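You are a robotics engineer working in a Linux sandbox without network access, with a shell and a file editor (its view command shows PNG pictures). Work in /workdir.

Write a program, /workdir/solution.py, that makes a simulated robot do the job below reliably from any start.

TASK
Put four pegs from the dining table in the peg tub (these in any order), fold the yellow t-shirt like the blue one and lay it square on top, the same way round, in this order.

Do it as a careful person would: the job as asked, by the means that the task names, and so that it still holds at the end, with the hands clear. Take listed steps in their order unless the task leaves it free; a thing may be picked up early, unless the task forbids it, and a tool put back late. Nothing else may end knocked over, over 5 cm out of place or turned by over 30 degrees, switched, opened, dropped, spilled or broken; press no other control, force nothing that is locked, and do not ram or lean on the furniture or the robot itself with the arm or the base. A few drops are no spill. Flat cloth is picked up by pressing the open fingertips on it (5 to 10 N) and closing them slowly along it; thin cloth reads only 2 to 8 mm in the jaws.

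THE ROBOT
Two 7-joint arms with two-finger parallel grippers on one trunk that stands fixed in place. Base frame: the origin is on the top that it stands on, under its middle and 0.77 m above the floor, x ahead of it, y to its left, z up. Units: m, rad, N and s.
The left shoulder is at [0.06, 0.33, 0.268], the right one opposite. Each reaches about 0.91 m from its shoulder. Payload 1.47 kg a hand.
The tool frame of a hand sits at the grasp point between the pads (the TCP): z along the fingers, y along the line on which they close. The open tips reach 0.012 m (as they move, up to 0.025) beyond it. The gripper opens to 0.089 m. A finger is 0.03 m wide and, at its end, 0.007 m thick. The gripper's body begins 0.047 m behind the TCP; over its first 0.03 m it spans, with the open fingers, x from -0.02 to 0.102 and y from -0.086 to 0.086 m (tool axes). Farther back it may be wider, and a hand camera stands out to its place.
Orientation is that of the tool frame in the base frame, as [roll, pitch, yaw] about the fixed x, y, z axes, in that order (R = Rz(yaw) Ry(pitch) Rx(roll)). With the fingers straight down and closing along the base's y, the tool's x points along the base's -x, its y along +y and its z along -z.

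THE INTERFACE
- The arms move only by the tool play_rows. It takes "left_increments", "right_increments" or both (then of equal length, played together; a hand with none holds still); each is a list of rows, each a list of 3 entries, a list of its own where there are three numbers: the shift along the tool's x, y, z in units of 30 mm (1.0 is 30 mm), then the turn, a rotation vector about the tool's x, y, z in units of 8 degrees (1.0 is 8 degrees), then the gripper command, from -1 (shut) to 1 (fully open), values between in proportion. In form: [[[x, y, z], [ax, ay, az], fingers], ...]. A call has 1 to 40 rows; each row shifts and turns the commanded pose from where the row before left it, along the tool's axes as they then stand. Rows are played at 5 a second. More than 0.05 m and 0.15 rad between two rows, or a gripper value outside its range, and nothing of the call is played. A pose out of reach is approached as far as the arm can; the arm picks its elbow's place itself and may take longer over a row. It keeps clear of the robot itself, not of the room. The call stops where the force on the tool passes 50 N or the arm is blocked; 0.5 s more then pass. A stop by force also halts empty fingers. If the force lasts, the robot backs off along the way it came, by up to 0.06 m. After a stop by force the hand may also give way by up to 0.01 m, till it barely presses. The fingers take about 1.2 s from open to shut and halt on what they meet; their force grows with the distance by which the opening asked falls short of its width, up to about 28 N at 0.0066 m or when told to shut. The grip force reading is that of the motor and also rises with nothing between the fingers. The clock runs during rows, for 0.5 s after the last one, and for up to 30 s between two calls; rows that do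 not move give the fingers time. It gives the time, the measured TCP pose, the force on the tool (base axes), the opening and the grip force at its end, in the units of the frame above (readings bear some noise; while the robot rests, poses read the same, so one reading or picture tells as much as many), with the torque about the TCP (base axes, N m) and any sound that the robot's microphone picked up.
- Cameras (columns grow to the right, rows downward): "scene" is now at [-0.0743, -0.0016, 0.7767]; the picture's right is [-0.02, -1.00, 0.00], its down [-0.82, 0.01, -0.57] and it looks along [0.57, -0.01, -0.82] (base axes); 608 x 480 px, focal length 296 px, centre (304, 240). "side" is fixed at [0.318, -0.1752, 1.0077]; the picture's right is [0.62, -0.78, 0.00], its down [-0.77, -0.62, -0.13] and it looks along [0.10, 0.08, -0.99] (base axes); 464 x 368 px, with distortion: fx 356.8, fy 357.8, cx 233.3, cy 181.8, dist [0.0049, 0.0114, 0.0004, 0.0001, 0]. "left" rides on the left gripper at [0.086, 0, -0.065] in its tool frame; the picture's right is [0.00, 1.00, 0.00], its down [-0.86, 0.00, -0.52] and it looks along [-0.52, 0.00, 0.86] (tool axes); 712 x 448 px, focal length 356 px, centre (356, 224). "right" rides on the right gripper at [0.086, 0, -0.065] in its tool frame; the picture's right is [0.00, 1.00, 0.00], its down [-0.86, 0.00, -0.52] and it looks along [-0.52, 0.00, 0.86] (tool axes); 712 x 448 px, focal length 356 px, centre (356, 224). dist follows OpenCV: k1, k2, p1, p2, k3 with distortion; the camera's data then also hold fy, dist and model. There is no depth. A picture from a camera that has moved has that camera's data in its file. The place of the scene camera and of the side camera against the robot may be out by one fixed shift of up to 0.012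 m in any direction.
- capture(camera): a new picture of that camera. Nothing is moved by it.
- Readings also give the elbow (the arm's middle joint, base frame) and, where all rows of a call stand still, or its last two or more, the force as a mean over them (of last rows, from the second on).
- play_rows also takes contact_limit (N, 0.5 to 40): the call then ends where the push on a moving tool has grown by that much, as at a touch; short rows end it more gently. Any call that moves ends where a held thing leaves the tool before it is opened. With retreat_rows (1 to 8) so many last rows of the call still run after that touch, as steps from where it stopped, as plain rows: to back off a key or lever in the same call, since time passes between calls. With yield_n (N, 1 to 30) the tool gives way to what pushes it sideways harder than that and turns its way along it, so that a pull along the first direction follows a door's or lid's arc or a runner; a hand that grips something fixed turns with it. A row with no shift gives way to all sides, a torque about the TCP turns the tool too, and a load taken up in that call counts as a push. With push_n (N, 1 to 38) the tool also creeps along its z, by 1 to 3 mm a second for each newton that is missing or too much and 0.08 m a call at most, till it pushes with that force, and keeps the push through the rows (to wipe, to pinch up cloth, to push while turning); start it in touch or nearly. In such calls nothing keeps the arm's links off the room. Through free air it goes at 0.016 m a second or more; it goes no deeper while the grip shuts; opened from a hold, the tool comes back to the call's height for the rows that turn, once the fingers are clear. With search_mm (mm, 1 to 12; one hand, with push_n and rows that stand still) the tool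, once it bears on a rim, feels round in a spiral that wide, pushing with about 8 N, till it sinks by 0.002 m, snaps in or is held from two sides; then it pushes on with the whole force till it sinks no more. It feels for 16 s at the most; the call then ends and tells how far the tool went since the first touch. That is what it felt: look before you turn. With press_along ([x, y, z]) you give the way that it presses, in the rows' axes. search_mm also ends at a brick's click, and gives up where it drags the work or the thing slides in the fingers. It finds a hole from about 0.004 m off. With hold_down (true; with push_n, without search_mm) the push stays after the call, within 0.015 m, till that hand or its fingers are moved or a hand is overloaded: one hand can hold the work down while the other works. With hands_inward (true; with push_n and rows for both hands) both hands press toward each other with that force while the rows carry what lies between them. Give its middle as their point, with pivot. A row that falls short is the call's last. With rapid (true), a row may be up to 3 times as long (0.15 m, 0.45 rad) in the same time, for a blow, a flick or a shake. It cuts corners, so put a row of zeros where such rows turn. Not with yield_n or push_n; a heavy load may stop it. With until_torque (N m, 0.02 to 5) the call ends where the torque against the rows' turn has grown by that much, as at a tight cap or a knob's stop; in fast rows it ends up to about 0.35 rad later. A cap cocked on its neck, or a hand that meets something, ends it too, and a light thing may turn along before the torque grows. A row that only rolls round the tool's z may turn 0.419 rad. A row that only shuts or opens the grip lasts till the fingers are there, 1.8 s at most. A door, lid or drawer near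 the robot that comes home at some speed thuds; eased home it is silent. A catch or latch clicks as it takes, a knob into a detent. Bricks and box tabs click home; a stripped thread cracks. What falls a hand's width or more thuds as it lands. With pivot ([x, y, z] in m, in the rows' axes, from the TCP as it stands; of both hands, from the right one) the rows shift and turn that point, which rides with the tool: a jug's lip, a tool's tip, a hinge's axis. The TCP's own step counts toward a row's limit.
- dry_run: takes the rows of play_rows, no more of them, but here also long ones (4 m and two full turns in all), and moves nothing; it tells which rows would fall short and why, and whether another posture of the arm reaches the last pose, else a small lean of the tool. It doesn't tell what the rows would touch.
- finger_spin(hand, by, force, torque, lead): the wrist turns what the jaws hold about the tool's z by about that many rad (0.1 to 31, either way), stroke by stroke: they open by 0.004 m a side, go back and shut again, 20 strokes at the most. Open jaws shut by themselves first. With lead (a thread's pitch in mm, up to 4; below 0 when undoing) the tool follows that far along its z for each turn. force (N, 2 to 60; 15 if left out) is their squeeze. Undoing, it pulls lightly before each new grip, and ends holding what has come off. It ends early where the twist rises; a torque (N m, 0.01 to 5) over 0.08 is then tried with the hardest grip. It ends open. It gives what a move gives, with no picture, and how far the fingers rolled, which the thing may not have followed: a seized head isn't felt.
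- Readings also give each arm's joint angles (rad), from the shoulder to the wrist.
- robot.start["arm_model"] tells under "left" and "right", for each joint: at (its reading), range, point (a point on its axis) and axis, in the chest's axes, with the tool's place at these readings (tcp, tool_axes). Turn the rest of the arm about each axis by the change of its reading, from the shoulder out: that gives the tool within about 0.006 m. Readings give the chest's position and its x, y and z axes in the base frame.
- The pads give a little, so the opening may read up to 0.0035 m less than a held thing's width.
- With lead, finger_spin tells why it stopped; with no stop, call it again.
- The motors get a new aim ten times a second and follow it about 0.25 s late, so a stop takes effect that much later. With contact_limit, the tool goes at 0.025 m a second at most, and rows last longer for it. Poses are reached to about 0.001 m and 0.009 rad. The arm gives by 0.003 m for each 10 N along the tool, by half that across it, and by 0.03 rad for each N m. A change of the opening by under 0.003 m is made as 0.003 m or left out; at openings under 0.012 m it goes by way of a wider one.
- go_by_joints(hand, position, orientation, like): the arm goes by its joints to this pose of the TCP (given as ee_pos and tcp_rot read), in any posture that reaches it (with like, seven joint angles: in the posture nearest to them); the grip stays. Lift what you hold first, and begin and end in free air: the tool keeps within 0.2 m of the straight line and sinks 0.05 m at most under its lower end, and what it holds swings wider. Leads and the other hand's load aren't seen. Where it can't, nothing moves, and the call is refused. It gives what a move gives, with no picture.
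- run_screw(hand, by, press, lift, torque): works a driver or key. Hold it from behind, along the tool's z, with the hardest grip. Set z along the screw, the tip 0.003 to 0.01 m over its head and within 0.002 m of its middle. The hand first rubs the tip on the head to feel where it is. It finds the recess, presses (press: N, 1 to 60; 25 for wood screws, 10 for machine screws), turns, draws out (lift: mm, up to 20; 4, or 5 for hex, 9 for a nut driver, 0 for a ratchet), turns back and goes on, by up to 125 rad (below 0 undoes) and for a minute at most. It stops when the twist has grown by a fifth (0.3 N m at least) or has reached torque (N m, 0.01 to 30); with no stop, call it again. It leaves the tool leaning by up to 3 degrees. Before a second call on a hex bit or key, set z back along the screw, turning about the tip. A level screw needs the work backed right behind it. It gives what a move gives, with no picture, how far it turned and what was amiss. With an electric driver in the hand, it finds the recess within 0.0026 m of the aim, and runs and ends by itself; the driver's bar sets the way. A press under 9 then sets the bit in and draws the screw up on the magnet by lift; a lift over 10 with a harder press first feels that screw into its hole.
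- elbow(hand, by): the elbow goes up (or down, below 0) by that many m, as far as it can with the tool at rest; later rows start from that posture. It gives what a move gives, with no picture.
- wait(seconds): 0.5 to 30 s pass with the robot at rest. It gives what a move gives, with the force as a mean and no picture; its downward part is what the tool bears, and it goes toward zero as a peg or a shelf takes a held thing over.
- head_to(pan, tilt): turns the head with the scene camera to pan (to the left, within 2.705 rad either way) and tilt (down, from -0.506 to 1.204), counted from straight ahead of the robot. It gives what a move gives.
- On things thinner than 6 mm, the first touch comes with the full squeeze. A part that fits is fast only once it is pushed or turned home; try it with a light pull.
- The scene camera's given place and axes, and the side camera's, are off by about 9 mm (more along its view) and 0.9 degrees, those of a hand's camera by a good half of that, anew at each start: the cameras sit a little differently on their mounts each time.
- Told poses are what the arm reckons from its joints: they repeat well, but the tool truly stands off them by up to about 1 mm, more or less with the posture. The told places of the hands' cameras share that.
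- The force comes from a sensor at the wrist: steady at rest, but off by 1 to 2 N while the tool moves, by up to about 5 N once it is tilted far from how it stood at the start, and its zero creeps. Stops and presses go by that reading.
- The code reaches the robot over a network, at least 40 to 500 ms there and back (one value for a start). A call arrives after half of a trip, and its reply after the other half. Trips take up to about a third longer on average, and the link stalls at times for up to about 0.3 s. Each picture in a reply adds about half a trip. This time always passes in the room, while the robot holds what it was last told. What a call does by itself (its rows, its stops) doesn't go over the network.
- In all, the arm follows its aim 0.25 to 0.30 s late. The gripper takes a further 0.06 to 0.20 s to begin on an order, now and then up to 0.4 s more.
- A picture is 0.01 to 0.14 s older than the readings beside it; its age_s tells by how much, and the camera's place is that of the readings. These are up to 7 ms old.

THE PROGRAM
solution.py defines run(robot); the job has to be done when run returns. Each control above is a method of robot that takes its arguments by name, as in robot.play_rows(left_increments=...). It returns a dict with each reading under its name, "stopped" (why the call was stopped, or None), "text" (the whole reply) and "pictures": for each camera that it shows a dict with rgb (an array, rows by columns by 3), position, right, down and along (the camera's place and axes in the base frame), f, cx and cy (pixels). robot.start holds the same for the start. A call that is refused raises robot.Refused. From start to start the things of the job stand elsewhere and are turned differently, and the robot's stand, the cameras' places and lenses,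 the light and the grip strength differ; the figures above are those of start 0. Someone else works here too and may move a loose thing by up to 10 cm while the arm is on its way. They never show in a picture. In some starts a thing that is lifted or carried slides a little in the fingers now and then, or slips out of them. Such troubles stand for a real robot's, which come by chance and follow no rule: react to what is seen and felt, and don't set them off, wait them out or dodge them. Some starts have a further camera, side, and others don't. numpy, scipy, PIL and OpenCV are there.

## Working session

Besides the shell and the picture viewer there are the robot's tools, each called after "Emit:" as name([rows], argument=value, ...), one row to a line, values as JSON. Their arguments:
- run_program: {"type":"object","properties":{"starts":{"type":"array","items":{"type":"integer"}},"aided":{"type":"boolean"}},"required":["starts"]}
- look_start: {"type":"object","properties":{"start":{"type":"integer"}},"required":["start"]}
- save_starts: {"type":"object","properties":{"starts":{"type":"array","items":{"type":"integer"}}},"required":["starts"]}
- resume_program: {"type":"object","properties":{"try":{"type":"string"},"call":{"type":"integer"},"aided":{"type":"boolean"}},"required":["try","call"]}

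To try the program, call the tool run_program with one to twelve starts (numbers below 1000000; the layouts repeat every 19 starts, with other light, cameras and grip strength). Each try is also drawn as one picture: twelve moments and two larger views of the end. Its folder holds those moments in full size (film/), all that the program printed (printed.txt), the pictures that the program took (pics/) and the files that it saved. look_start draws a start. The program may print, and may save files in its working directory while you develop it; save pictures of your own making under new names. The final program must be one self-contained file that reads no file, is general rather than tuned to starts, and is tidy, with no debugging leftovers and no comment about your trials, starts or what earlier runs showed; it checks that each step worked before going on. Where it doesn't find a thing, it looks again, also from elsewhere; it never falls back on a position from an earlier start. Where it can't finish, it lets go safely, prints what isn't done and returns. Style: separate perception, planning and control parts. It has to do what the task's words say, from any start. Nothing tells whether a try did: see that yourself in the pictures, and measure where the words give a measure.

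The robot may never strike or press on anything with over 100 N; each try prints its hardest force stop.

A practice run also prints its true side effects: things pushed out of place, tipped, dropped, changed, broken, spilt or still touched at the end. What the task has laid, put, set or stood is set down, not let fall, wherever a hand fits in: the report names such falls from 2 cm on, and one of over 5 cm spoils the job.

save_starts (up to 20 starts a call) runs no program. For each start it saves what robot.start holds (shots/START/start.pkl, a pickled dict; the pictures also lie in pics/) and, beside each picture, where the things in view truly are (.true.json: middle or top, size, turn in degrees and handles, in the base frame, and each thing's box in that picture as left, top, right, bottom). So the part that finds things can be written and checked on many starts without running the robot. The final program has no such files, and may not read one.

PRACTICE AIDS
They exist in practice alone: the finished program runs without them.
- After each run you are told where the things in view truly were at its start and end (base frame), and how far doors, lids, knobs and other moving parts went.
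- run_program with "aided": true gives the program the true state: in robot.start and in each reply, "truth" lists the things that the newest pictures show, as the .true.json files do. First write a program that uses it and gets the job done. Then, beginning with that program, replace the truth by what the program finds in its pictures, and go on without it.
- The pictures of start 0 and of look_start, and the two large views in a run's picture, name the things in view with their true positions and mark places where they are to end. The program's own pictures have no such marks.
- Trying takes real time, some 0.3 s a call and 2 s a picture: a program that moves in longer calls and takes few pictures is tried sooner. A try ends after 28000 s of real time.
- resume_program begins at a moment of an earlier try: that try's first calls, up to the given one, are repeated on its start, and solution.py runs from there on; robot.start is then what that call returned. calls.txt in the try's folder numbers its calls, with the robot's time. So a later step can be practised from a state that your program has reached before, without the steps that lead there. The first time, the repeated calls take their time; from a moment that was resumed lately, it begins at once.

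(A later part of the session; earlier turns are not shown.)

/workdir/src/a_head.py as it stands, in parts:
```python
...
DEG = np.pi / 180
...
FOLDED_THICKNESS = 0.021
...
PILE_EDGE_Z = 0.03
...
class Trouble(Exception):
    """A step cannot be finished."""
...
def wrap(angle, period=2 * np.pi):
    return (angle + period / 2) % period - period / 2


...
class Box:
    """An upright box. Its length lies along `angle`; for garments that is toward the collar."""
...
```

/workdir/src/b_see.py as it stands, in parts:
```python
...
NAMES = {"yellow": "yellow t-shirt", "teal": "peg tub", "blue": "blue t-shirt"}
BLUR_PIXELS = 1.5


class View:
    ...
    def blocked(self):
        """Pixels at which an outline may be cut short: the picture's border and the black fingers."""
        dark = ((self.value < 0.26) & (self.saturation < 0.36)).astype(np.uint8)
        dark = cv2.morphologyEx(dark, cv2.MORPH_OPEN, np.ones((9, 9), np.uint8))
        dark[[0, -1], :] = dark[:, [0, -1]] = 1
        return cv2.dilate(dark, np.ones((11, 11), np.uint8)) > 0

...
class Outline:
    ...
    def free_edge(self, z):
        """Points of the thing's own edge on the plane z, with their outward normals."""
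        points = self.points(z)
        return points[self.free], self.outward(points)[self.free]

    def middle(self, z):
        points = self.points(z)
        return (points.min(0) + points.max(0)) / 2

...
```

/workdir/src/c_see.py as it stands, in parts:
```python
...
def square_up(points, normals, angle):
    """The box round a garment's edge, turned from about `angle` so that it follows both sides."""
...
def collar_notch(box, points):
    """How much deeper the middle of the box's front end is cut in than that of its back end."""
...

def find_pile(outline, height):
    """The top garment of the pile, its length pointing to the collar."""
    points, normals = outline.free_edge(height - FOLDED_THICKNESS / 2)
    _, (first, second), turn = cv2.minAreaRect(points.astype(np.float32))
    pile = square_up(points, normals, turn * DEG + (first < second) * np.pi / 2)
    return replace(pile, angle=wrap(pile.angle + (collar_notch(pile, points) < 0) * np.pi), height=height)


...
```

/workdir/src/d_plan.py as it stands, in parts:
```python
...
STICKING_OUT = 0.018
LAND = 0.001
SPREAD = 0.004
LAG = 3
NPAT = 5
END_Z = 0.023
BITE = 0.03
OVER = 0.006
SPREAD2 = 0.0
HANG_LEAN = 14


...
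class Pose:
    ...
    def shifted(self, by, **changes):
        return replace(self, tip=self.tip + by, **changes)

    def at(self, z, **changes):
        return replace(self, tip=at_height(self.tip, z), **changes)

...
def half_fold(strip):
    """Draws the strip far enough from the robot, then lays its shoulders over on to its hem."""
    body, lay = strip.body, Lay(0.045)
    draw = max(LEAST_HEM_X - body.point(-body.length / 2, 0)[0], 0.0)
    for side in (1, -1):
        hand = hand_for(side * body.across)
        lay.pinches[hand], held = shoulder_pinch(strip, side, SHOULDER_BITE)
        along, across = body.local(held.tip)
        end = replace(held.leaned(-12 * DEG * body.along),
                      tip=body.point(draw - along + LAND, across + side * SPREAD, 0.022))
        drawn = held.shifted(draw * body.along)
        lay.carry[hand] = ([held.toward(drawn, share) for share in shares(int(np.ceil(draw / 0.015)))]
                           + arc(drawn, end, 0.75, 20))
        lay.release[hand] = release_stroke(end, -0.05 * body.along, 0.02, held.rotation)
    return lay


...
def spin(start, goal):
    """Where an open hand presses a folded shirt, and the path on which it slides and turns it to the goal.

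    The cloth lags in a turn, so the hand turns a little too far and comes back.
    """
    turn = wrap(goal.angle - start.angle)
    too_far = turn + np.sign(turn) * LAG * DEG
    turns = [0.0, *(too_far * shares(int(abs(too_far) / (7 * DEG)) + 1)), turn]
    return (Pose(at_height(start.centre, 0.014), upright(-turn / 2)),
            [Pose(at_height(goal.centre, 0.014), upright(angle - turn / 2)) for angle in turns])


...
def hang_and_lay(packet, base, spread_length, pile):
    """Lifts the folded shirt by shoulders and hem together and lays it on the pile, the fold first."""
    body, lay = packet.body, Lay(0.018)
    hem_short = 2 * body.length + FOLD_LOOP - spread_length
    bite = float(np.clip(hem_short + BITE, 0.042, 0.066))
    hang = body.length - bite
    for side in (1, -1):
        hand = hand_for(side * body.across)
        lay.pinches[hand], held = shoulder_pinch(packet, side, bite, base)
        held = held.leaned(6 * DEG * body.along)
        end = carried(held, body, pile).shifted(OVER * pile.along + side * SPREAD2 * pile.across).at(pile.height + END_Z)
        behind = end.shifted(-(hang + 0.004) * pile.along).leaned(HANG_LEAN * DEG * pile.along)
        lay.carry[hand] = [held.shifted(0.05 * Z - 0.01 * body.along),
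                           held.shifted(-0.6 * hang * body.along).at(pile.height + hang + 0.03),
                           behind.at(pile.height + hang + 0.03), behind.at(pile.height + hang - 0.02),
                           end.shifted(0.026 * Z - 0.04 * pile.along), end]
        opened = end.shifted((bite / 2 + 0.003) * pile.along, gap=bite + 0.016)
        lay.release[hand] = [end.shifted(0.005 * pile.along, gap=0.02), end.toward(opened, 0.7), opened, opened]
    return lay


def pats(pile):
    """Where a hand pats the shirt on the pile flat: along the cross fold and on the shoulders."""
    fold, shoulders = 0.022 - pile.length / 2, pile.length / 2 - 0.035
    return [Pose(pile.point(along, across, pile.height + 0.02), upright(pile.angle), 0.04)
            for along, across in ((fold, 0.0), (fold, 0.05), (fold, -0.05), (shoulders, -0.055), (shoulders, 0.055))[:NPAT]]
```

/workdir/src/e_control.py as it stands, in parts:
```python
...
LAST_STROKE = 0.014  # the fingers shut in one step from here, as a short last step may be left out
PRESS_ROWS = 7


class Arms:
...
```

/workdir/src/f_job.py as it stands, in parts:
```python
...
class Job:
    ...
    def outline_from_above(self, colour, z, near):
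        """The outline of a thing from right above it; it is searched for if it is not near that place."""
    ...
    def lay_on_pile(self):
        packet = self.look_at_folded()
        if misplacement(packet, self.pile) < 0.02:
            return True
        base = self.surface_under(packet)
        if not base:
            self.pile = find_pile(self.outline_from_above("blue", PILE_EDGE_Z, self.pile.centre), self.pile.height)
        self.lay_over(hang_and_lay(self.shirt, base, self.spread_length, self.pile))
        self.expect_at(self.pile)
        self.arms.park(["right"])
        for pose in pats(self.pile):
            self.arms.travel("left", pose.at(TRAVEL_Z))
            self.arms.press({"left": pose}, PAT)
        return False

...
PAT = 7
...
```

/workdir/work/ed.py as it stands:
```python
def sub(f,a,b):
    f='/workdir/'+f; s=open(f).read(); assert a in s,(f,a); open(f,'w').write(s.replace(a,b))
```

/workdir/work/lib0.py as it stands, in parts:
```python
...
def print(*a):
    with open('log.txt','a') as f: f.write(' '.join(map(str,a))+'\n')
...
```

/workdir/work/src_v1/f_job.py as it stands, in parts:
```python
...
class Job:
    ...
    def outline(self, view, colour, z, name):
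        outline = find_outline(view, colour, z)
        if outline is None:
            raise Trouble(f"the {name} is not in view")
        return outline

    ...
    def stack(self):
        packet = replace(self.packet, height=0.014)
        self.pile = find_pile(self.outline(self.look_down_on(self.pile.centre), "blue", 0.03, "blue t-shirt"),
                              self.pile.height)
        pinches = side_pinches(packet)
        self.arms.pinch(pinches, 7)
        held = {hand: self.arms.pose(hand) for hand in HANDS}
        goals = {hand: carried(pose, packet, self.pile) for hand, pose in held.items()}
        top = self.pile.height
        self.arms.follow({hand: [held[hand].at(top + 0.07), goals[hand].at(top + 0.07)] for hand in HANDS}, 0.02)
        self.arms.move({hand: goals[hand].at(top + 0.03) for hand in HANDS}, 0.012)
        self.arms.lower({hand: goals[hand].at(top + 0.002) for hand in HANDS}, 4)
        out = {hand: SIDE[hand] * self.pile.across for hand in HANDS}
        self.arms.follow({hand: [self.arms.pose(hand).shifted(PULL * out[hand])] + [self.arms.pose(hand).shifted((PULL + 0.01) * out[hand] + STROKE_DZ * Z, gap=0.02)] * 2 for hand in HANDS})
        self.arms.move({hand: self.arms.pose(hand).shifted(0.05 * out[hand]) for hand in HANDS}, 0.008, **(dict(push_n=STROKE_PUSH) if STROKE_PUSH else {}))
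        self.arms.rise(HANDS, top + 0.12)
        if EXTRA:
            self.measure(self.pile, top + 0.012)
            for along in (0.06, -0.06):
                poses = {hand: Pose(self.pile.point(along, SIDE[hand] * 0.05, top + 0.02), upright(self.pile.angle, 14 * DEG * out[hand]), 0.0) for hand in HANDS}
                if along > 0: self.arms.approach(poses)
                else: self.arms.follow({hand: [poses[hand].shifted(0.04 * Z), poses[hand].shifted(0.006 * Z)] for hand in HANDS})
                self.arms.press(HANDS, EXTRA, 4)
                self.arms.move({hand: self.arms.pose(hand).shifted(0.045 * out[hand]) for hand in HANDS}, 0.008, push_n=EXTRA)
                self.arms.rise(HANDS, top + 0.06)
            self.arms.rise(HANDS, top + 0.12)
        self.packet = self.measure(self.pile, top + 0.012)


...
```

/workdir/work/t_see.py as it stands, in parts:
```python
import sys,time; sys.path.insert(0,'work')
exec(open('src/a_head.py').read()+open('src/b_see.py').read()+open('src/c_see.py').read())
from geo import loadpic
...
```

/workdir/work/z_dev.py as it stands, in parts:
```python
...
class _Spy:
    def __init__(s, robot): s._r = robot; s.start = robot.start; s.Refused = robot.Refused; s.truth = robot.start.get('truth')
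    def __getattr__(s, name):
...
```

View /workdir/work/m1.png

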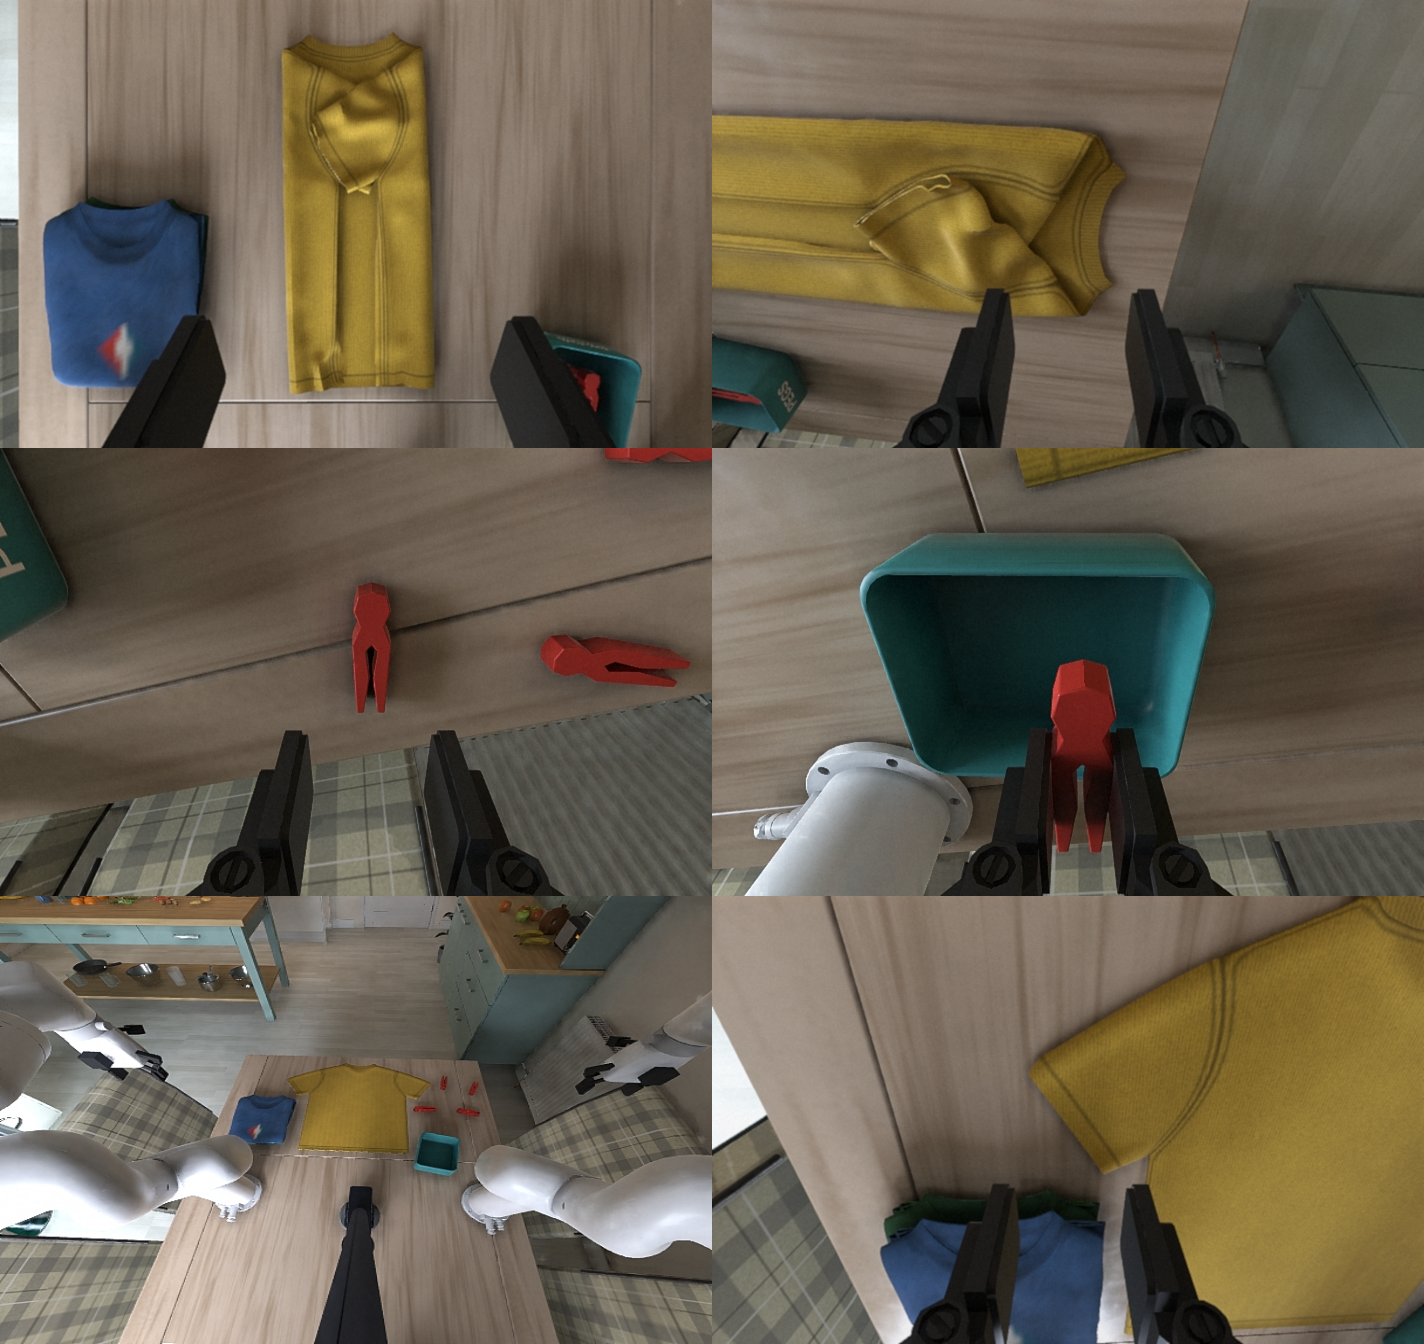

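```bash
cd /workdir; cat > work/e1.py <<'E'
import sys; sys.path.insert(0,'work')
from ed import sub
sub('src/b_see.py','''        dark = cv2.morphologyEx(dark, cv2.MORPH_OPEN''','''        dark[:int(self.middle[1] + FINGERTIP_SLOPE * self.focal)] = 0
        dark = cv2.morphologyEx(dark, cv2.MORPH_OPEN''')
sub('src/b_see.py','''BLUR_PIXELS = 1.5
''','''BLUR_PIXELS = 1.5
FINGERTIP_SLOPE = 0.1  # the fingers show only this far below a hand camera's axis, and lower
''')
sub('src/c_see.py','''def find_pile(outline, height):
    """The top garment of the pile, its length pointing to the collar."""
    points, normals = outline.free_edge(height - FOLDED_THICKNESS / 2)
    _, (first, second), turn = cv2.minAreaRect(points.astype(np.float32))
    pile = square_up(points, normals, turn * DEG + (first < second) * np.pi / 2)
    return replace(pile, angle=wrap(pile.angle + (collar_notch(pile, points) < 0) * np.pi), height=height)
''','''def find_pile(outline, height, angle=None):
    """The top garment of the pile, its length pointing to the collar, which lies at about `angle` if that is known."""
    z = height - FOLDED_THICKNESS / 2
    if angle is None:
        middle, (first, second), turn = cv2.minAreaRect(outline.points(z).astype(np.float32))
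        box = Box(np.array(middle), turn * DEG + (first < second) * np.pi / 2, width=min(first, second))
        angle = wrap(box.angle + (collar_notch(box, outline.points(z)) < 0) * np.pi)
    return replace(square_up(*outline.free_edge(z), angle), height=height)
''')
sub('src/d_plan.py','''LAND = 0.001
SPREAD = 0.004
LAG = 3
NPAT = 5
END_Z = 0.023
BITE = 0.03
OVER = 0.006
SPREAD2 = 0.0
HANG_LEAN = 14
''','''SHOULDER_SPREAD = 0.004  # each hand goes outward by this much to keep the shoulders taut
SPIN_LAG = 3 * DEG
HEM_BITE = 0.03
LAY_SLACK = 0.009  # the hands go past their places by this much to draw the laid shirt straight
''')
sub('src/d_plan.py','draw - along + LAND, across + side * SPREAD, 0.022','draw - along + 0.001, across + side * SHOULDER_SPREAD, 0.022')
sub('src/d_plan.py','np.sign(turn) * LAG * DEG','np.sign(turn) * SPIN_LAG')
sub('src/d_plan.py','hem_short + BITE,','hem_short + HEM_BITE,')
sub('src/d_plan.py','.shifted(OVER * pile.along + side * SPREAD2 * pile.across).at(pile.height + END_Z)','.shifted(LAY_SLACK * pile.along).at(pile.height + FOLDED_THICKNESS + 0.002)')
sub('src/d_plan.py','HANG_LEAN * DEG','14 * DEG')
sub('src/d_plan.py','(shoulders, 0.055))[:NPAT]]','(shoulders, 0.055))]')
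sub('src/f_job.py','''PAT = 7
''','')
sub('src/f_job.py','{"left": pose}, PAT)','{"left": pose}, PAT_FORCE)')
sub('src/e_control.py','''PRESS_ROWS = 7
''','''PRESS_ROWS = 7
PAT_FORCE = 7
''')
sub('src/f_job.py','''            self.pile = find_pile(self.outline_from_above("blue", PILE_EDGE_Z, self.pile.centre), self.pile.height)
''','''            blue = self.outline_from_above("blue", PILE_EDGE_Z, self.pile.centre)
            self.pile = find_pile(blue, self.pile.height, self.pile.angle)
        if abs(wrap(self.pile.angle - packet.angle)) > 40 * DEG:
            raise Trouble("the yellow t-shirt does not lie the same way round as the blue one")
''')
E
python3 work/e1.py && python3 work/t_pile.py | tr '\n' ';' ; python3 work/build.py final; python3 work/build.py; cat work/sum.sh
```

```text
start19 19 1 0.0116 1.0;start19 172 1 0.0113 1.0;start22 19 4 0.0109 1.0;start22 162 4 0.011 1.0;start23 19 4 0.0114 1.0;start23 172 4 0.011 1.0;start24 19 2 0.0116 1.0;start24 182 2 0.0106 1.0;start26 19 2 0.0114 1.0;start26 164 2 0.0113 1.0;start28 19 4 0.0115 1.0;start28 172 4 0.0118 1.0;start31 19 1 0.0121 1.0;start31 162 1 0.0122 1.0;start33 19 2 0.0115 0.95;start33 172 2 0.011 0.94;start33 195 2 0.0116 0.95;start35 19 0 0.0112 1.0;start35 162 1 0.0113 1.0;start37 19 2 0.0115 1.0;start37 172 2 0.011 1.0;start39 19 4 0.0093 1.0;start39 178 4 0.0091 1.0;start44 19 0 0.0108 1.0;start44 171 0 0.011 1.0;1245 lines
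long lines []
1348 lines
for d in $(ls -d /workdir/runs/$1* | sort -V); do echo "## $d"; grep -E "${2:-TROUBLE|FAILED|REFUSED|Error|= find_folded|for_room 0.0[1-9]|out of reach|left the tool|edge_in|variant|END}" $d/log.txt | cut -c1-${3:-170} | uniq; done
```

Emit:
run_program(starts=[204,1001,2345,31337,777,5000,60002,8191,99991,424242,654321,1234])

```text
start 204: the program ran to its end; ended at 173 s after 91 calls; force stops 0; side effects: none; picture: runs/023_start204/film.png
truly, at the start (base frame, m): peg middle [0.422, -0.195, 0.008], turned 92.0 degrees; line tub top [0.219, -0.21, 0.004], turned 78.0 degrees; peg middle [0.566, -0.272, 0.008], turned 170.0 degrees; peg middle [0.414, -0.335, 0.008], turned 76.0 degrees; peg middle [0.539, -0.373, 0.008], turned 158.0 degrees; yellow t-shirt middle [0.457, 0.03, 0.002], its own corners (two of the hem, then the upper outer ends) [[0.226, -0.136, 0.002], [0.225, 0.197, 0.002], [0.572, 0.283, 0.003], [0.572, -0.222, 0.003]], the middle of its top edge [0.66, 0.03, 0.002], 100% lying open; folded blue t-shirt middle [0.345, 0.322, 0.031], turned -89.0 degrees; peg tub middle [0.219, -0.21, 0.028], turned 78.0 degrees; folded green t-shirt middle [0.35, 0.328, 0.01], turned -91.0 degrees
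truly, at the end (base frame, m): peg middle [0.243, -0.213, 0.012], turned 76.0 degrees; line tub top [0.22, -0.208, 0.004], turned 78.0 degrees; peg middle [0.202, -0.204, 0.012], turned -102.0 degrees; peg middle [0.225, -0.187, 0.028], turned -10.0 degrees; peg middle [0.216, -0.225, 0.028], turned 168.0 degrees; yellow t-shirt middle [0.457, 0.03, 0.002], its own corners (two of the hem, then the upper outer ends) [[0.226, -0.136, 0.002], [0.225, 0.197, 0.002], [0.572, 0.283, 0.003], [0.572, -0.222, 0.003]], the middle of its top edge [0.66, 0.03, 0.002], 100% lying open; folded blue t-shirt middle [0.345, 0.322, 0.031], turned -89.0 degrees; folded green t-shirt middle [0.35, 0.328, 0.01], turned -91.0 degrees; peg tub middle [0.22, -0.208, 0.028], turned 78.0 degrees
Not done: folding the yellow t-shirt, laying it square on the blue one ('function' object has no attribute 'items').

start 1001: the program ran to its end; ended at 161 s after 91 calls; force stops 0; side effects: none; picture: runs/023_start1001/film.png
truly, at the start (base frame, m): peg middle [0.564, -0.418, 0.008], turned 38.0 degrees; line tub top [0.259, -0.267, 0.004], turned 84.0 degrees; peg middle [0.431, -0.351, 0.008], turned 70.0 degrees; peg middle [0.373, -0.307, 0.008], turned 104.0 degrees; peg middle [0.558, -0.323, 0.008], turned 179.0 degrees; yellow t-shirt middle [0.407, -0.02, 0.002], its own corners (two of the hem, then the upper outer ends) [[0.176, -0.187, 0.002], [0.176, 0.146, 0.002], [0.522, 0.232, 0.003], [0.522, -0.272, 0.003]], the middle of its top edge [0.61, -0.02, 0.002], 100% lying open; peg tub middle [0.259, -0.267, 0.028], turned 84.0 degrees; folded blue t-shirt middle [0.293, 0.275, 0.031], turned -89.0 degrees
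truly, at the end (base frame, m): peg middle [0.287, -0.269, 0.012], turned 82.0 degrees; line tub top [0.26, -0.267, 0.004], turned 84.0 degrees; peg middle [0.243, -0.266, 0.012], turned -95.0 degrees; peg middle [0.264, -0.246, 0.028], turned 171.0 degrees; peg middle [0.259, -0.284, 0.028], turned -5.0 degrees; yellow t-shirt middle [0.407, -0.02, 0.002], its own corners (two of the hem, then the upper outer ends) [[0.176, -0.187, 0.002], [0.176, 0.146, 0.002], [0.522, 0.232, 0.003], [0.522, -0.272, 0.003]], the middle of its top edge [0.61, -0.02, 0.002], 100% lying open; folded blue t-shirt middle [0.293, 0.275, 0.031], turned -89.0 degrees; folded green t-shirt middle [0.298, 0.282, 0.01], turned -91.0 degrees; peg tub middle [0.26, -0.267, 0.028], turned 84.0 degrees
Not done: folding the yellow t-shirt, laying it square on the blue one ('function' object has no attribute 'items').

start 2345: the program ran to its end; ended at 161 s after 91 calls; force stops 0; side effects: none; picture: runs/023_start2345/film.png
truly, at the start (base frame, m): peg middle [0.66, -0.261, 0.008], turned 103.0 degrees; line tub top [0.318, -0.213, 0.004], turned 84.0 degrees; peg middle [0.125, -0.063, 0.008], turned 18.0 degrees; peg middle [0.543, -0.343, 0.008], turned 112.0 degrees; peg middle [0.635, -0.338, 0.008], turned 14.0 degrees; yellow t-shirt middle [0.457, 0.03, 0.002], its own corners (two of the hem, then the upper outer ends) [[0.226, -0.137, 0.002], [0.226, 0.196, 0.002], [0.572, 0.282, 0.003], [0.572, -0.222, 0.003]], the middle of its top edge [0.66, 0.03, 0.002], 100% lying open; peg tub middle [0.318, -0.213, 0.028], turned 84.0 degrees; folded blue t-shirt middle [0.356, 0.342, 0.031], turned -90.0 degrees; folded green t-shirt middle [0.361,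 0.348, 0.01], turned -92.0 degrees
truly, at the end (base frame, m): peg middle [0.338, -0.215, 0.012], turned 82.0 degrees; line tub top [0.318, -0.213, 0.004], turned 84.0 degrees; peg middle [0.3, -0.211, 0.012], turned 86.0 degrees; peg middle [0.321, -0.191, 0.028], turned 172.0 degrees; peg middle [0.316, -0.229, 0.028], turned 174.0 degrees; yellow t-shirt middle [0.457, 0.03, 0.002], its own corners (two of the hem, then the upper outer ends) [[0.226, -0.137, 0.002], [0.226, 0.196, 0.002], [0.572, 0.282, 0.003], [0.572, -0.222, 0.003]], the middle of its top edge [0.66, 0.03, 0.002], 100% lying open; folded blue t-shirt middle [0.356, 0.342, 0.031], turned -90.0 degrees; folded green t-shirt middle [0.361, 0.348, 0.01], turned -92.0 degrees; peg tub middle [0.318, -0.213, 0.028], turned 84.0 degrees
Not done: folding the yellow t-shirt, laying it square on the blue one ('function' object has no attribute 'items').

start 31337: the program ran to its end; ended at 159 s after 90 calls; force stops 0; side effects: none; picture: runs/023_start31337/film.png
truly, at the start (base frame, m): peg middle [0.65, -0.296, 0.008], turned 179.0 degrees; line tub top [0.291, -0.211, 0.004], turned 103.0 degrees; peg middle [0.616, -0.349, 0.008], turned -171.0 degrees; peg middle [0.404, -0.235, 0.008], turned 92.0 degrees; peg middle [0.467, -0.303, 0.008], turned -71.0 degrees; yellow t-shirt middle [0.457, 0.03, 0.002], its own corners (two of the hem, then the upper outer ends) [[0.226, -0.137, 0.002], [0.226, 0.196, 0.002], [0.572, 0.282, 0.003], [0.572, -0.222, 0.003]], the middle of its top edge [0.66, 0.03, 0.002], 100% lying open; peg tub middle [0.291, -0.211, 0.028], turned 103.0 degrees
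truly, at the end (base frame, m): peg middle [0.311, -0.207, 0.012], turned -75.0 degrees; line tub top [0.29, -0.211, 0.004], turned 103.0 degrees; peg middle [0.274, -0.217, 0.012], turned -77.0 degrees; peg middle [0.284, -0.191, 0.028], turned 14.0 degrees; peg middle [0.294, -0.228, 0.028], turned 15.0 degrees; yellow t-shirt middle [0.457, 0.03, 0.002], its own corners (two of the hem, then the upper outer ends) [[0.226, -0.137, 0.002], [0.226, 0.196, 0.002], [0.572, 0.282, 0.003], [0.572, -0.222, 0.003]], the middle of its top edge [0.66, 0.03, 0.002], 100% lying open; folded blue t-shirt middle [0.364, 0.357, 0.031], turned -90.0 degrees; folded green t-shirt middle [0.37, 0.363, 0.01], turned -93.0 degrees; peg tub middle [0.29, -0.211, 0.028], turned 103.0 degrees
Not done: folding the yellow t-shirt, laying it square on the blue one ('function' object has no attribute 'items').

start 777: the program ran to its end; ended at 149 s after 91 calls; force stops 0; side effects: none; picture: runs/023_start777/film.png
truly, at the start (base frame, m): peg middle [0.56, -0.364, 0.008], turned 172.0 degrees; line tub top [0.44, -0.252, 0.004], turned 96.0 degrees; peg middle [0.706, -0.301, 0.008], turned -42.0 degrees; peg middle [0.612, -0.304, 0.008], turned -14.0 degrees; peg middle [0.213, -0.086, 0.008], turned 73.0 degrees; yellow t-shirt middle [0.507, -0.02, 0.002], its own corners (two of the hem, then the upper outer ends) [[0.276, -0.186, 0.002], [0.275, 0.147, 0.002], [0.622, 0.233, 0.003], [0.622, -0.272, 0.003]], the middle of its top edge [0.71, -0.02, 0.002], 100% lying open; peg tub middle [0.44, -0.252, 0.028], turned 96.0 degrees; folded blue t-shirt middle [0.393, 0.275, 0.031], turned -89.0 degrees; folded green t-shirt middle [0.398, 0.282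, 0.01], turned -91.0 degrees
truly, at the end (base frame, m): peg middle [0.461, -0.251, 0.012], turned 94.0 degrees; line tub top [0.44, -0.252, 0.004], turned 96.0 degrees; peg middle [0.422, -0.257, 0.012], turned 96.0 degrees; peg middle [0.439, -0.23, 0.028], turned -177.0 degrees; peg middle [0.442, -0.268, 0.028], turned 6.0 degrees; yellow t-shirt middle [0.507, -0.02, 0.002], its own corners (two of the hem, then the upper outer ends) [[0.276, -0.186, 0.002], [0.275, 0.147, 0.002], [0.622, 0.233, 0.003], [0.622, -0.272, 0.002]], the middle of its top edge [0.71, -0.02, 0.002], 100% lying open; folded blue t-shirt middle [0.393, 0.275, 0.031], turned -89.0 degrees; folded green t-shirt middle [0.398, 0.282, 0.01], turned -91.0 degrees; peg tub middle [0.44, -0.252, 0.028], turned 96.0 degrees
Not done: folding the yellow t-shirt, laying it square on the blue one ('function' object has no attribute 'items').

start 5000: the program ran to its end; ended at 153 s after 90 calls; force stops 0; side effects: none; picture: runs/023_start5000/film.png
truly, at the start (base frame, m): peg middle [0.575, -0.259, 0.008], turned 178.0 degrees; line tub top [0.354, -0.204, 0.004], turned 97.0 degrees; peg middle [0.25, -0.251, 0.008], turned 80.0 degrees; peg middle [0.41, -0.323, 0.008], turned 108.0 degrees; peg middle [0.49, -0.317, 0.008], turned -12.0 degrees; yellow t-shirt middle [0.457, 0.03, 0.002], its own corners (two of the hem, then the upper outer ends) [[0.226, -0.136, 0.002], [0.225, 0.197, 0.002], [0.572, 0.283, 0.003], [0.572, -0.222, 0.003]], the middle of its top edge [0.66, 0.03, 0.002], 100% lying open; peg tub middle [0.354, -0.204, 0.028], turned 97.0 degrees
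truly, at the end (base frame, m): peg middle [0.374, -0.2, 0.012], turned -81.0 degrees; line tub top [0.354, -0.204, 0.004], turned 97.0 degrees; peg middle [0.337, -0.205, 0.012], turned 97.0 degrees; peg middle [0.354, -0.184, 0.028], turned -177.0 degrees; peg middle [0.356, -0.221, 0.028], turned 7.0 degrees; yellow t-shirt middle [0.457, 0.03, 0.002], its own corners (two of the hem, then the upper outer ends) [[0.226, -0.136, 0.002], [0.225, 0.197, 0.002], [0.572, 0.283, 0.003], [0.572, -0.222, 0.003]], the middle of its top edge [0.66, 0.03, 0.002], 100% lying open; folded blue t-shirt middle [0.348, 0.345, 0.031], turned -87.0 degrees; folded green t-shirt middle [0.353, 0.351, 0.01], turned -90.0 degrees; peg tub middle [0.354, -0.204, 0.028], turned 97.0 degrees
Not done: folding the yellow t-shirt, laying it square on the blue one ('function' object has no attribute 'items').

start 60002: the program ran to its end; ended at 153 s after 91 calls; force stops 0; side effects: none; picture: runs/023_start60002/film.png
truly, at the start (base frame, m): peg middle [0.68, -0.358, 0.008], turned 27.0 degrees; line tub top [0.329, -0.211, 0.004], turned 96.0 degrees; peg middle [0.564, -0.305, 0.008], turned -77.0 degrees; peg middle [0.684, -0.21, 0.008], turned -173.0 degrees; peg middle [0.371, -0.33, 0.008], turned 70.0 degrees; yellow t-shirt middle [0.507, 0.03, 0.002], its own corners (two of the hem, then the upper outer ends) [[0.276, -0.136, 0.002], [0.275, 0.197, 0.002], [0.622, 0.283, 0.003], [0.622, -0.222, 0.003]], the middle of its top edge [0.71, 0.03, 0.002], 100% lying open; peg tub middle [0.329, -0.211, 0.028], turned 96.0 degrees; folded blue t-shirt middle [0.4, 0.335, 0.031], turned -89.0 degrees
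truly, at the end (base frame, m): peg middle [0.35, -0.209, 0.012], turned 94.0 degrees; line tub top [0.329, -0.211, 0.004], turned 96.0 degrees; peg middle [0.313, -0.212, 0.012], turned 97.0 degrees; peg middle [0.327, -0.19, 0.028], turned 7.0 degrees; peg middle [0.331, -0.228, 0.028], turned -174.0 degrees; yellow t-shirt middle [0.507, 0.03, 0.002], its own corners (two of the hem, then the upper outer ends) [[0.276, -0.136, 0.002], [0.275, 0.197, 0.002], [0.622, 0.283, 0.003], [0.622, -0.222, 0.003]], the middle of its top edge [0.71, 0.03, 0.002], 100% lying open; folded blue t-shirt middle [0.4, 0.335, 0.031], turned -89.0 degrees; folded green t-shirt middle [0.406, 0.341, 0.01], turned -92.0 degrees; peg tub middle [0.329, -0.211, 0.028], turned 96.0 degrees
Not done: folding the yellow t-shirt, laying it square on the blue one ('function' object has no attribute 'items').

start 8191: the program ran to its end; ended at 173 s after 95 calls; force stops 0; side effects: none; picture: runs/023_start8191/film.png
truly, at the start (base frame, m): peg middle [0.413, -0.317, 0.008], turned 94.0 degrees; line tub top [0.336, -0.207, 0.004], turned 91.0 degrees; peg middle [0.629, -0.247, 0.008], turned 48.0 degrees; peg middle [0.632, -0.332, 0.008], turned 89.0 degrees; peg middle [0.456, -0.287, 0.008], turned -98.0 degrees; yellow t-shirt middle [0.457, 0.03, 0.002], its own corners (two of the hem, then the upper outer ends) [[0.226, -0.137, 0.002], [0.226, 0.196, 0.002], [0.572, 0.282, 0.003], [0.572, -0.222, 0.003]], the middle of its top edge [0.66, 0.03, 0.002], 100% lying open; peg tub middle [0.336, -0.207, 0.028], turned 91.0 degrees; folded blue t-shirt middle [0.345, 0.318, 0.031], turned -89.0 degrees
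truly, at the end (base frame, m): peg middle [0.357, -0.206, 0.012], turned -88.0 degrees; line tub top [0.336, -0.207, 0.004], turned 91.0 degrees; peg middle [0.319, -0.209, 0.012], turned -89.0 degrees; peg middle [0.335, -0.186, 0.028], turned 2.0 degrees; peg middle [0.336, -0.225, 0.028], turned 1.0 degrees; yellow t-shirt middle [0.457, 0.03, 0.002], its own corners (two of the hem, then the upper outer ends) [[0.226, -0.137, 0.002], [0.226, 0.196, 0.002], [0.572, 0.282, 0.003], [0.572, -0.222, 0.003]], the middle of its top edge [0.66, 0.03, 0.002], 100% lying open; folded blue t-shirt middle [0.345, 0.318, 0.031], turned -89.0 degrees; folded green t-shirt middle [0.35, 0.325, 0.01], turned -91.0 degrees; peg tub middle [0.336, -0.207, 0.028], turned 91.0 degrees
Not done: folding the yellow t-shirt, laying it square on the blue one ('function' object has no attribute 'items').

start 99991: the program ran to its end; ended at 167 s after 91 calls; force stops 0; side effects: none; picture: runs/023_start99991/film.png
truly, at the start (base frame, m): peg middle [0.564, -0.418, 0.008], turned 38.0 degrees; line tub top [0.259, -0.267, 0.004], turned 84.0 degrees; peg middle [0.431, -0.351, 0.008], turned 70.0 degrees; peg middle [0.373, -0.307, 0.008], turned 104.0 degrees; peg middle [0.558, -0.323, 0.008], turned 179.0 degrees; yellow t-shirt middle [0.407, -0.02, 0.002], its own corners (two of the hem, then the upper outer ends) [[0.176, -0.187, 0.002], [0.176, 0.146, 0.002], [0.522, 0.232, 0.003], [0.522, -0.272, 0.003]], the middle of its top edge [0.61, -0.02, 0.002], 100% lying open; peg tub middle [0.259, -0.267, 0.028], turned 84.0 degrees
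truly, at the end (base frame, m): peg middle [0.285, -0.267, 0.012], turned 82.0 degrees; line tub top [0.26, -0.267, 0.004], turned 84.0 degrees; peg middle [0.243, -0.265, 0.012], turned -95.0 degrees; peg middle [0.262, -0.247, 0.028], turned -5.0 degrees; peg middle [0.256, -0.285, 0.028], turned 174.0 degrees; yellow t-shirt middle [0.407, -0.02, 0.002], its own corners (two of the hem, then the upper outer ends) [[0.176, -0.187, 0.002], [0.176, 0.146, 0.002], [0.522, 0.232, 0.003], [0.522, -0.272, 0.003]], the middle of its top edge [0.61, -0.02, 0.002], 100% lying open; folded blue t-shirt middle [0.293, 0.275, 0.031], turned -89.0 degrees; folded green t-shirt middle [0.298, 0.282, 0.01], turned -91.0 degrees; peg tub middle [0.26, -0.267, 0.028], turned 84.0 degrees
Not done: folding the yellow t-shirt, laying it square on the blue one ('function' object has no attribute 'items').

start 424242: the program ran to its end; ended at 144 s after 93 calls; force stops 0; side effects: none; picture: runs/023_start424242/film.png
truly, at the start (base frame, m): peg middle [0.471, -0.251, 0.008], turned -44.0 degrees; line tub top [0.339, -0.214, 0.004], turned 100.0 degrees; peg middle [0.43, -0.351, 0.008], turned 97.0 degrees; peg middle [0.51, -0.364, 0.008], turned -84.0 degrees; peg middle [0.361, -0.344, 0.008], turned 85.0 degrees; yellow t-shirt middle [0.457, 0.03, 0.002], its own corners (two of the hem, then the upper outer ends) [[0.226, -0.136, 0.002], [0.225, 0.197, 0.002], [0.572, 0.283, 0.003], [0.572, -0.222, 0.003]], the middle of its top edge [0.66, 0.03, 0.002], 100% lying open; peg tub middle [0.339, -0.214, 0.028], turned 100.0 degrees
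truly, at the end (base frame, m): peg middle [0.359, -0.211, 0.012], turned 98.0 degrees; line tub top [0.339, -0.214, 0.004], turned 100.0 degrees; peg middle [0.321, -0.219, 0.012], turned 100.0 degrees; peg middle [0.334, -0.194, 0.028], turned -173.0 degrees; peg middle [0.341, -0.232, 0.028], turned 11.0 degrees; yellow t-shirt middle [0.457, 0.03, 0.002], its own corners (two of the hem, then the upper outer ends) [[0.226, -0.136, 0.002], [0.225, 0.197, 0.002], [0.572, 0.283, 0.003], [0.572, -0.222, 0.003]], the middle of its top edge [0.66, 0.03, 0.002], 100% lying open; folded blue t-shirt middle [0.368, 0.345, 0.031], turned -86.0 degrees; folded green t-shirt middle [0.373, 0.352, 0.01], turned -89.0 degrees; peg tub middle [0.339, -0.214, 0.028], turned 100.0 degrees
Not done: folding the yellow t-shirt, laying it square on the blue one ('function' object has no attribute 'items').

start 654321: the program ran to its end; ended at 164 s after 91 calls; force stops 0; side effects: none; picture: runs/023_start654321/film.png
truly, at the start (base frame, m): peg middle [0.618, -0.384, 0.008], turned -27.0 degrees; line tub top [0.291, -0.269, 0.004], turned 95.0 degrees; peg middle [0.384, -0.393, 0.008], turned 78.0 degrees; peg middle [0.519, -0.305, 0.008], turned 58.0 degrees; peg middle [0.7, -0.289, 0.008], turned 9.0 degrees; yellow t-shirt middle [0.507, -0.02, 0.002], its own corners (two of the hem, then the upper outer ends) [[0.276, -0.186, 0.002], [0.275, 0.147, 0.002], [0.622, 0.233, 0.003], [0.622, -0.272, 0.003]], the middle of its top edge [0.71, -0.02, 0.002], 100% lying open; peg tub middle [0.291, -0.269, 0.028], turned 95.0 degrees; folded blue t-shirt middle [0.393, 0.275, 0.031], turned -89.0 degrees; folded green t-shirt middle [0.398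, 0.282, 0.01], turned -91.0 degrees
truly, at the end (base frame, m): peg middle [0.314, -0.266, 0.012], turned 94.0 degrees; line tub top [0.291, -0.269, 0.004], turned 95.0 degrees; peg middle [0.275, -0.27, 0.012], turned 95.0 degrees; peg middle [0.29, -0.247, 0.028], turned 7.0 degrees; peg middle [0.292, -0.285, 0.028], turned 6.0 degrees; yellow t-shirt middle [0.507, -0.02, 0.002], its own corners (two of the hem, then the upper outer ends) [[0.276, -0.186, 0.002], [0.275, 0.147, 0.002], [0.622, 0.233, 0.003], [0.622, -0.272, 0.003]], the middle of its top edge [0.71, -0.02, 0.002], 100% lying open; folded blue t-shirt middle [0.393, 0.275, 0.031], turned -89.0 degrees; peg tub middle [0.291, -0.269, 0.028], turned 95.0 degrees; folded green t-shirt middle [0.398, 0.282, 0.01], turned -91.0 degrees
Not done: folding the yellow t-shirt, laying it square on the blue one ('function' object has no attribute 'items').

start 1234: the program ran to its end; ended at 155 s after 91 calls; force stops 0; side effects: none; picture: runs/023_start1234/film.png
truly, at the start (base frame, m): peg middle [0.618, -0.384, 0.008], turned -27.0 degrees; line tub top [0.291, -0.269, 0.004], turned 95.0 degrees; peg middle [0.384, -0.393, 0.008], turned 78.0 degrees; peg middle [0.519, -0.305, 0.008], turned 58.0 degrees; peg middle [0.7, -0.289, 0.008], turned 9.0 degrees; yellow t-shirt middle [0.507, -0.02, 0.002], its own corners (two of the hem, then the upper outer ends) [[0.276, -0.186, 0.002], [0.275, 0.147, 0.002], [0.622, 0.233, 0.003], [0.622, -0.272, 0.003]], the middle of its top edge [0.71, -0.02, 0.002], 100% lying open; peg tub middle [0.291, -0.269, 0.028], turned 95.0 degrees; folded blue t-shirt middle [0.393, 0.275, 0.031], turned -89.0 degrees; folded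 green t-shirt middle [0.398, 0.282, 0.01], turned -91.0 degrees
truly, at the end (base frame, m): peg middle [0.315, -0.266, 0.012], turned 93.0 degrees; line tub top [0.291, -0.269, 0.004], turned 95.0 degrees; peg middle [0.275, -0.269, 0.012], turned 95.0 degrees; peg middle [0.29, -0.248, 0.028], turned 6.0 degrees; peg middle [0.294, -0.286, 0.028], turned 5.0 degrees; yellow t-shirt middle [0.507, -0.02, 0.002], its own corners (two of the hem, then the upper outer ends) [[0.276, -0.186, 0.002], [0.275, 0.147, 0.002], [0.622, 0.233, 0.003], [0.622, -0.272, 0.003]], the middle of its top edge [0.71, -0.02, 0.002], 100% lying open; folded blue t-shirt middle [0.393, 0.275, 0.031], turned -89.0 degrees; peg tub middle [0.291, -0.269, 0.028], turned 95.0 degrees; folded green t-shirt middle [0.398, 0.282, 0.01], turned -91.0 degrees
Not done: folding the yellow t-shirt, laying it square on the blue one ('function' object has no attribute 'items').
```

```bash
cd /workdir; tail -30 runs/023_start204/log.txt | cut -c1-200
```

```text
#89 travel<look_from<look_down_on t=170 w=186 l[0.388 0.07  0.35 ] F[-0. -0. -0.] g0.0888/0.2 J3,7=0.2,1.0
#90 capture left picture<look_from<look_down_on
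  = track_shirt ShirtBox(0.4476,0.0313 a-0.1 L0.4443 W0.3269 H0.000)
    profile [164 163 164 164 222 256 256 173] [141 163 164 164 223 256 256 172] out 0.093
Traceback (most recent call last):
  File "solution.py", line 1334, in wrapped
    try: return step(job)
                ~~~~^^^^^
  File "solution.py", line 1216, in fold_shirt
    self.until_done(self.fold_side, side, rounds=7)
    ~~~~~~~~~~~~~~~^^^^^^^^^^^^^^^^^^^^^^^^^^^^^^^^
  File "solution.py", line 1301, in wrapped
    try: r = fn(*a, **k)
             ~~^^^^^^^^^
  File "solution.py", line 964, in until_done
    if step(*arguments):
       ~~~~^^^^^^^^^^^^
  File "solution.py", line 1301, in wrapped
    try: r = fn(*a, **k)
             ~~^^^^^^^^^
  File "solution.py", line 1157, in fold_side
    self.shirt = track_shirt(self.shirt, self.outline_from_above("yellow", FLAT_EDGE_Z, near), -side)
                 ~~~~~~~~~~~^^^^^^^^^^^^^^^^^^^^^^^^^^^^^^^^^^^^^^^^^^^^^^^^^^^^^^^^^^^^^^^^^^^^^^^^^
  File "solution.py", line 1309, in wrapped
    if t: log('    truth', {k: v for k, v in t.items() if k not in ('name', 'box', 'corners')})
                                             ^^^^^^^
AttributeError: 'function' object has no attribute 'items'

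#91 travel<park<run t=173 w=189 l[0.32  0.52  0.292] F[-0.  0.  0.] g0.0888/0.1 J3,7=-0.1,-0.6
END 91
```

```bash
cd /workdir; sed -i "s/s.truth = robot.start.get('truth')$/s.truth = robot.start.get('truth'); s.yellow = None/" work/z_dev.py; grep -n "yellow = None" work/z_dev.py | cut -c1-60; python3 work/build.py; python3 -c "print([(s,s%19) for s in (1002,2346,223,3333,4444,5555,6666,7777,8888,9999,11111,22222,33333,44444,55555,66666,77777,88888)])"
```

```text
17:    def __init__(s, robot): s._r = robot; s.start = robot
1348 lines
[(1002, 14), (2346, 9), (223, 14), (3333, 8), (4444, 17), (5555, 7), (6666, 16), (7777, 6), (8888, 15), (9999, 5), (11111, 15), (22222, 11), (33333, 7), (44444, 3), (55555, 18), (66666, 14), (77777, 10), (88888, 6)]
```

Emit:
run_program(starts=[223,3333])

```text
start 223: the program ran to its end; ended at 390 s after 213 calls; force stops 0; side effects: none; picture: runs/024_start223/film.png
truly, at the start (base frame, m): peg middle [0.422, -0.195, 0.008], turned 92.0 degrees; line tub top [0.219, -0.21, 0.004], turned 78.0 degrees; peg middle [0.566, -0.272, 0.008], turned 170.0 degrees; peg middle [0.414, -0.335, 0.008], turned 76.0 degrees; peg middle [0.539, -0.373, 0.008], turned 158.0 degrees; yellow t-shirt middle [0.457, 0.03, 0.002], its own corners (two of the hem, then the upper outer ends) [[0.226, -0.136, 0.002], [0.225, 0.197, 0.002], [0.572, 0.283, 0.003], [0.572, -0.222, 0.003]], the middle of its top edge [0.66, 0.03, 0.002], 100% lying open; peg tub middle [0.219, -0.21, 0.028], turned 78.0 degrees
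truly, at the end (base frame, m): peg middle [0.243, -0.212, 0.012], turned 76.0 degrees; line tub top [0.22, -0.208, 0.004], turned 78.0 degrees; peg middle [0.203, -0.206, 0.012], turned -100.0 degrees; peg middle [0.225, -0.187, 0.028], turned -9.0 degrees; peg middle [0.217, -0.225, 0.028], turned 168.0 degrees; yellow t-shirt middle [0.326, 0.327, 0.053], its own corners (two of the hem, then the upper outer ends) [[0.422, 0.354, 0.049], [0.43, 0.299, 0.049], [0.342, 0.385, 0.056], [0.309, 0.377, 0.051]], the middle of its top edge [0.435, 0.349, 0.049], 27% lying open; folded blue t-shirt middle [0.345, 0.322, 0.031], turned -89.0 degrees; folded green t-shirt middle [0.35, 0.328, 0.01], turned -91.0 degrees; peg tub middle [0.22, -0.208, 0.028], turned 78.0 degrees

start 3333: the program ran to its end; ended at 405 s after 213 calls; force stops 0; side effects: none; picture: runs/024_start3333/film.png
truly, at the start (base frame, m): peg middle [0.66, -0.261, 0.008], turned 103.0 degrees; line tub top [0.318, -0.213, 0.004], turned 84.0 degrees; peg middle [0.125, -0.063, 0.008], turned 18.0 degrees; peg middle [0.543, -0.343, 0.008], turned 112.0 degrees; peg middle [0.635, -0.338, 0.008], turned 14.0 degrees; yellow t-shirt middle [0.457, 0.03, 0.002], its own corners (two of the hem, then the upper outer ends) [[0.226, -0.136, 0.002], [0.225, 0.197, 0.002], [0.572, 0.283, 0.003], [0.572, -0.222, 0.003]], the middle of its top edge [0.66, 0.03, 0.002], 100% lying open; peg tub middle [0.318, -0.213, 0.028], turned 84.0 degrees; folded blue t-shirt middle [0.356, 0.342, 0.031], turned -90.0 degrees
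truly, at the end (base frame, m): peg middle [0.339, -0.215, 0.012], turned 84.0 degrees; line tub top [0.318, -0.213, 0.004], turned 84.0 degrees; peg middle [0.301, -0.21, 0.012], turned -96.0 degrees; peg middle [0.319, -0.192, 0.028], turned -2.0 degrees; peg middle [0.317, -0.23, 0.028], turned 174.0 degrees; yellow t-shirt middle [0.346, 0.344, 0.054], its own corners (two of the hem, then the upper outer ends) [[0.447, 0.367, 0.05], [0.448, 0.315, 0.05], [0.359, 0.41, 0.058], [0.34, 0.373, 0.056]], the middle of its top edge [0.454, 0.355, 0.045], 26% lying open; folded blue t-shirt middle [0.356, 0.342, 0.031], turned -90.0 degrees; folded green t-shirt middle [0.361, 0.348, 0.01], turned -92.0 degrees; peg tub middle [0.318, -0.213, 0.028], turned 84.0 degrees
```

```bash
cd /workdir; bash work/sum.sh 024; RES=0.0006 H=0.15 W=0.14 python3 work/tops.py 024 -3,-1; python3 -c "
import cv2; print(cv2.imread('runs/024_start223/film.png').shape)"; ls runs/024_start223/film
```

```text
## /workdir/runs/024_start223
  = slide_for_room 0.0200
  = find_folded ShirtBox(0.4418,0.0513 a0.7 L0.4478 W0.1831 H0.000)
  = find_folded ShirtBox(0.3669,0.0562 a179.6 L0.2274 W0.1897 H0.000)
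  = find_folded ShirtBox(0.3665,0.0559 a179.5 L0.2273 W0.1896 H0.000)
  = find_folded ShirtBox(0.4249,0.0608 a6.2 L0.2273 W0.1896 H0.000)
  = find_folded ShirtBox(0.4249,0.0607 a6.2 L0.2273 W0.1895 H0.000)
  = find_folded ShirtBox(0.3371,0.3266 a5.3 L0.2286 W0.1889 H0.000)
END 213
## /workdir/runs/024_start3333
  = slide_for_room 0.0250
  = find_folded ShirtBox(0.4390,0.0514 a0.6 L0.4459 W0.1769 H0.000)
  = find_folded ShirtBox(0.3656,0.0526 a-179.3 L0.2226 W0.1810 H0.000)
  = find_folded ShirtBox(0.3645,0.0529 a-179.3 L0.2229 W0.1813 H0.000)
  = find_folded ShirtBox(0.4212,0.0510 a-3.1 L0.2250 W0.1812 H0.000)
  = find_folded ShirtBox(0.4212,0.0510 a-3.0 L0.2250 W0.1811 H0.000)
  = find_folded ShirtBox(0.3549,0.3404 a3.6 L0.2234 W0.1818 H0.000)
END 213
(1000, 1280, 3)
00_0s.png
01_22s.png
02_41s.png
03_66s.png
04_93s.png
05_117s.png
06_140s.png
07_176s.png
08_221s.png
09_275s.png
10_325s.png
11_390s.png
```

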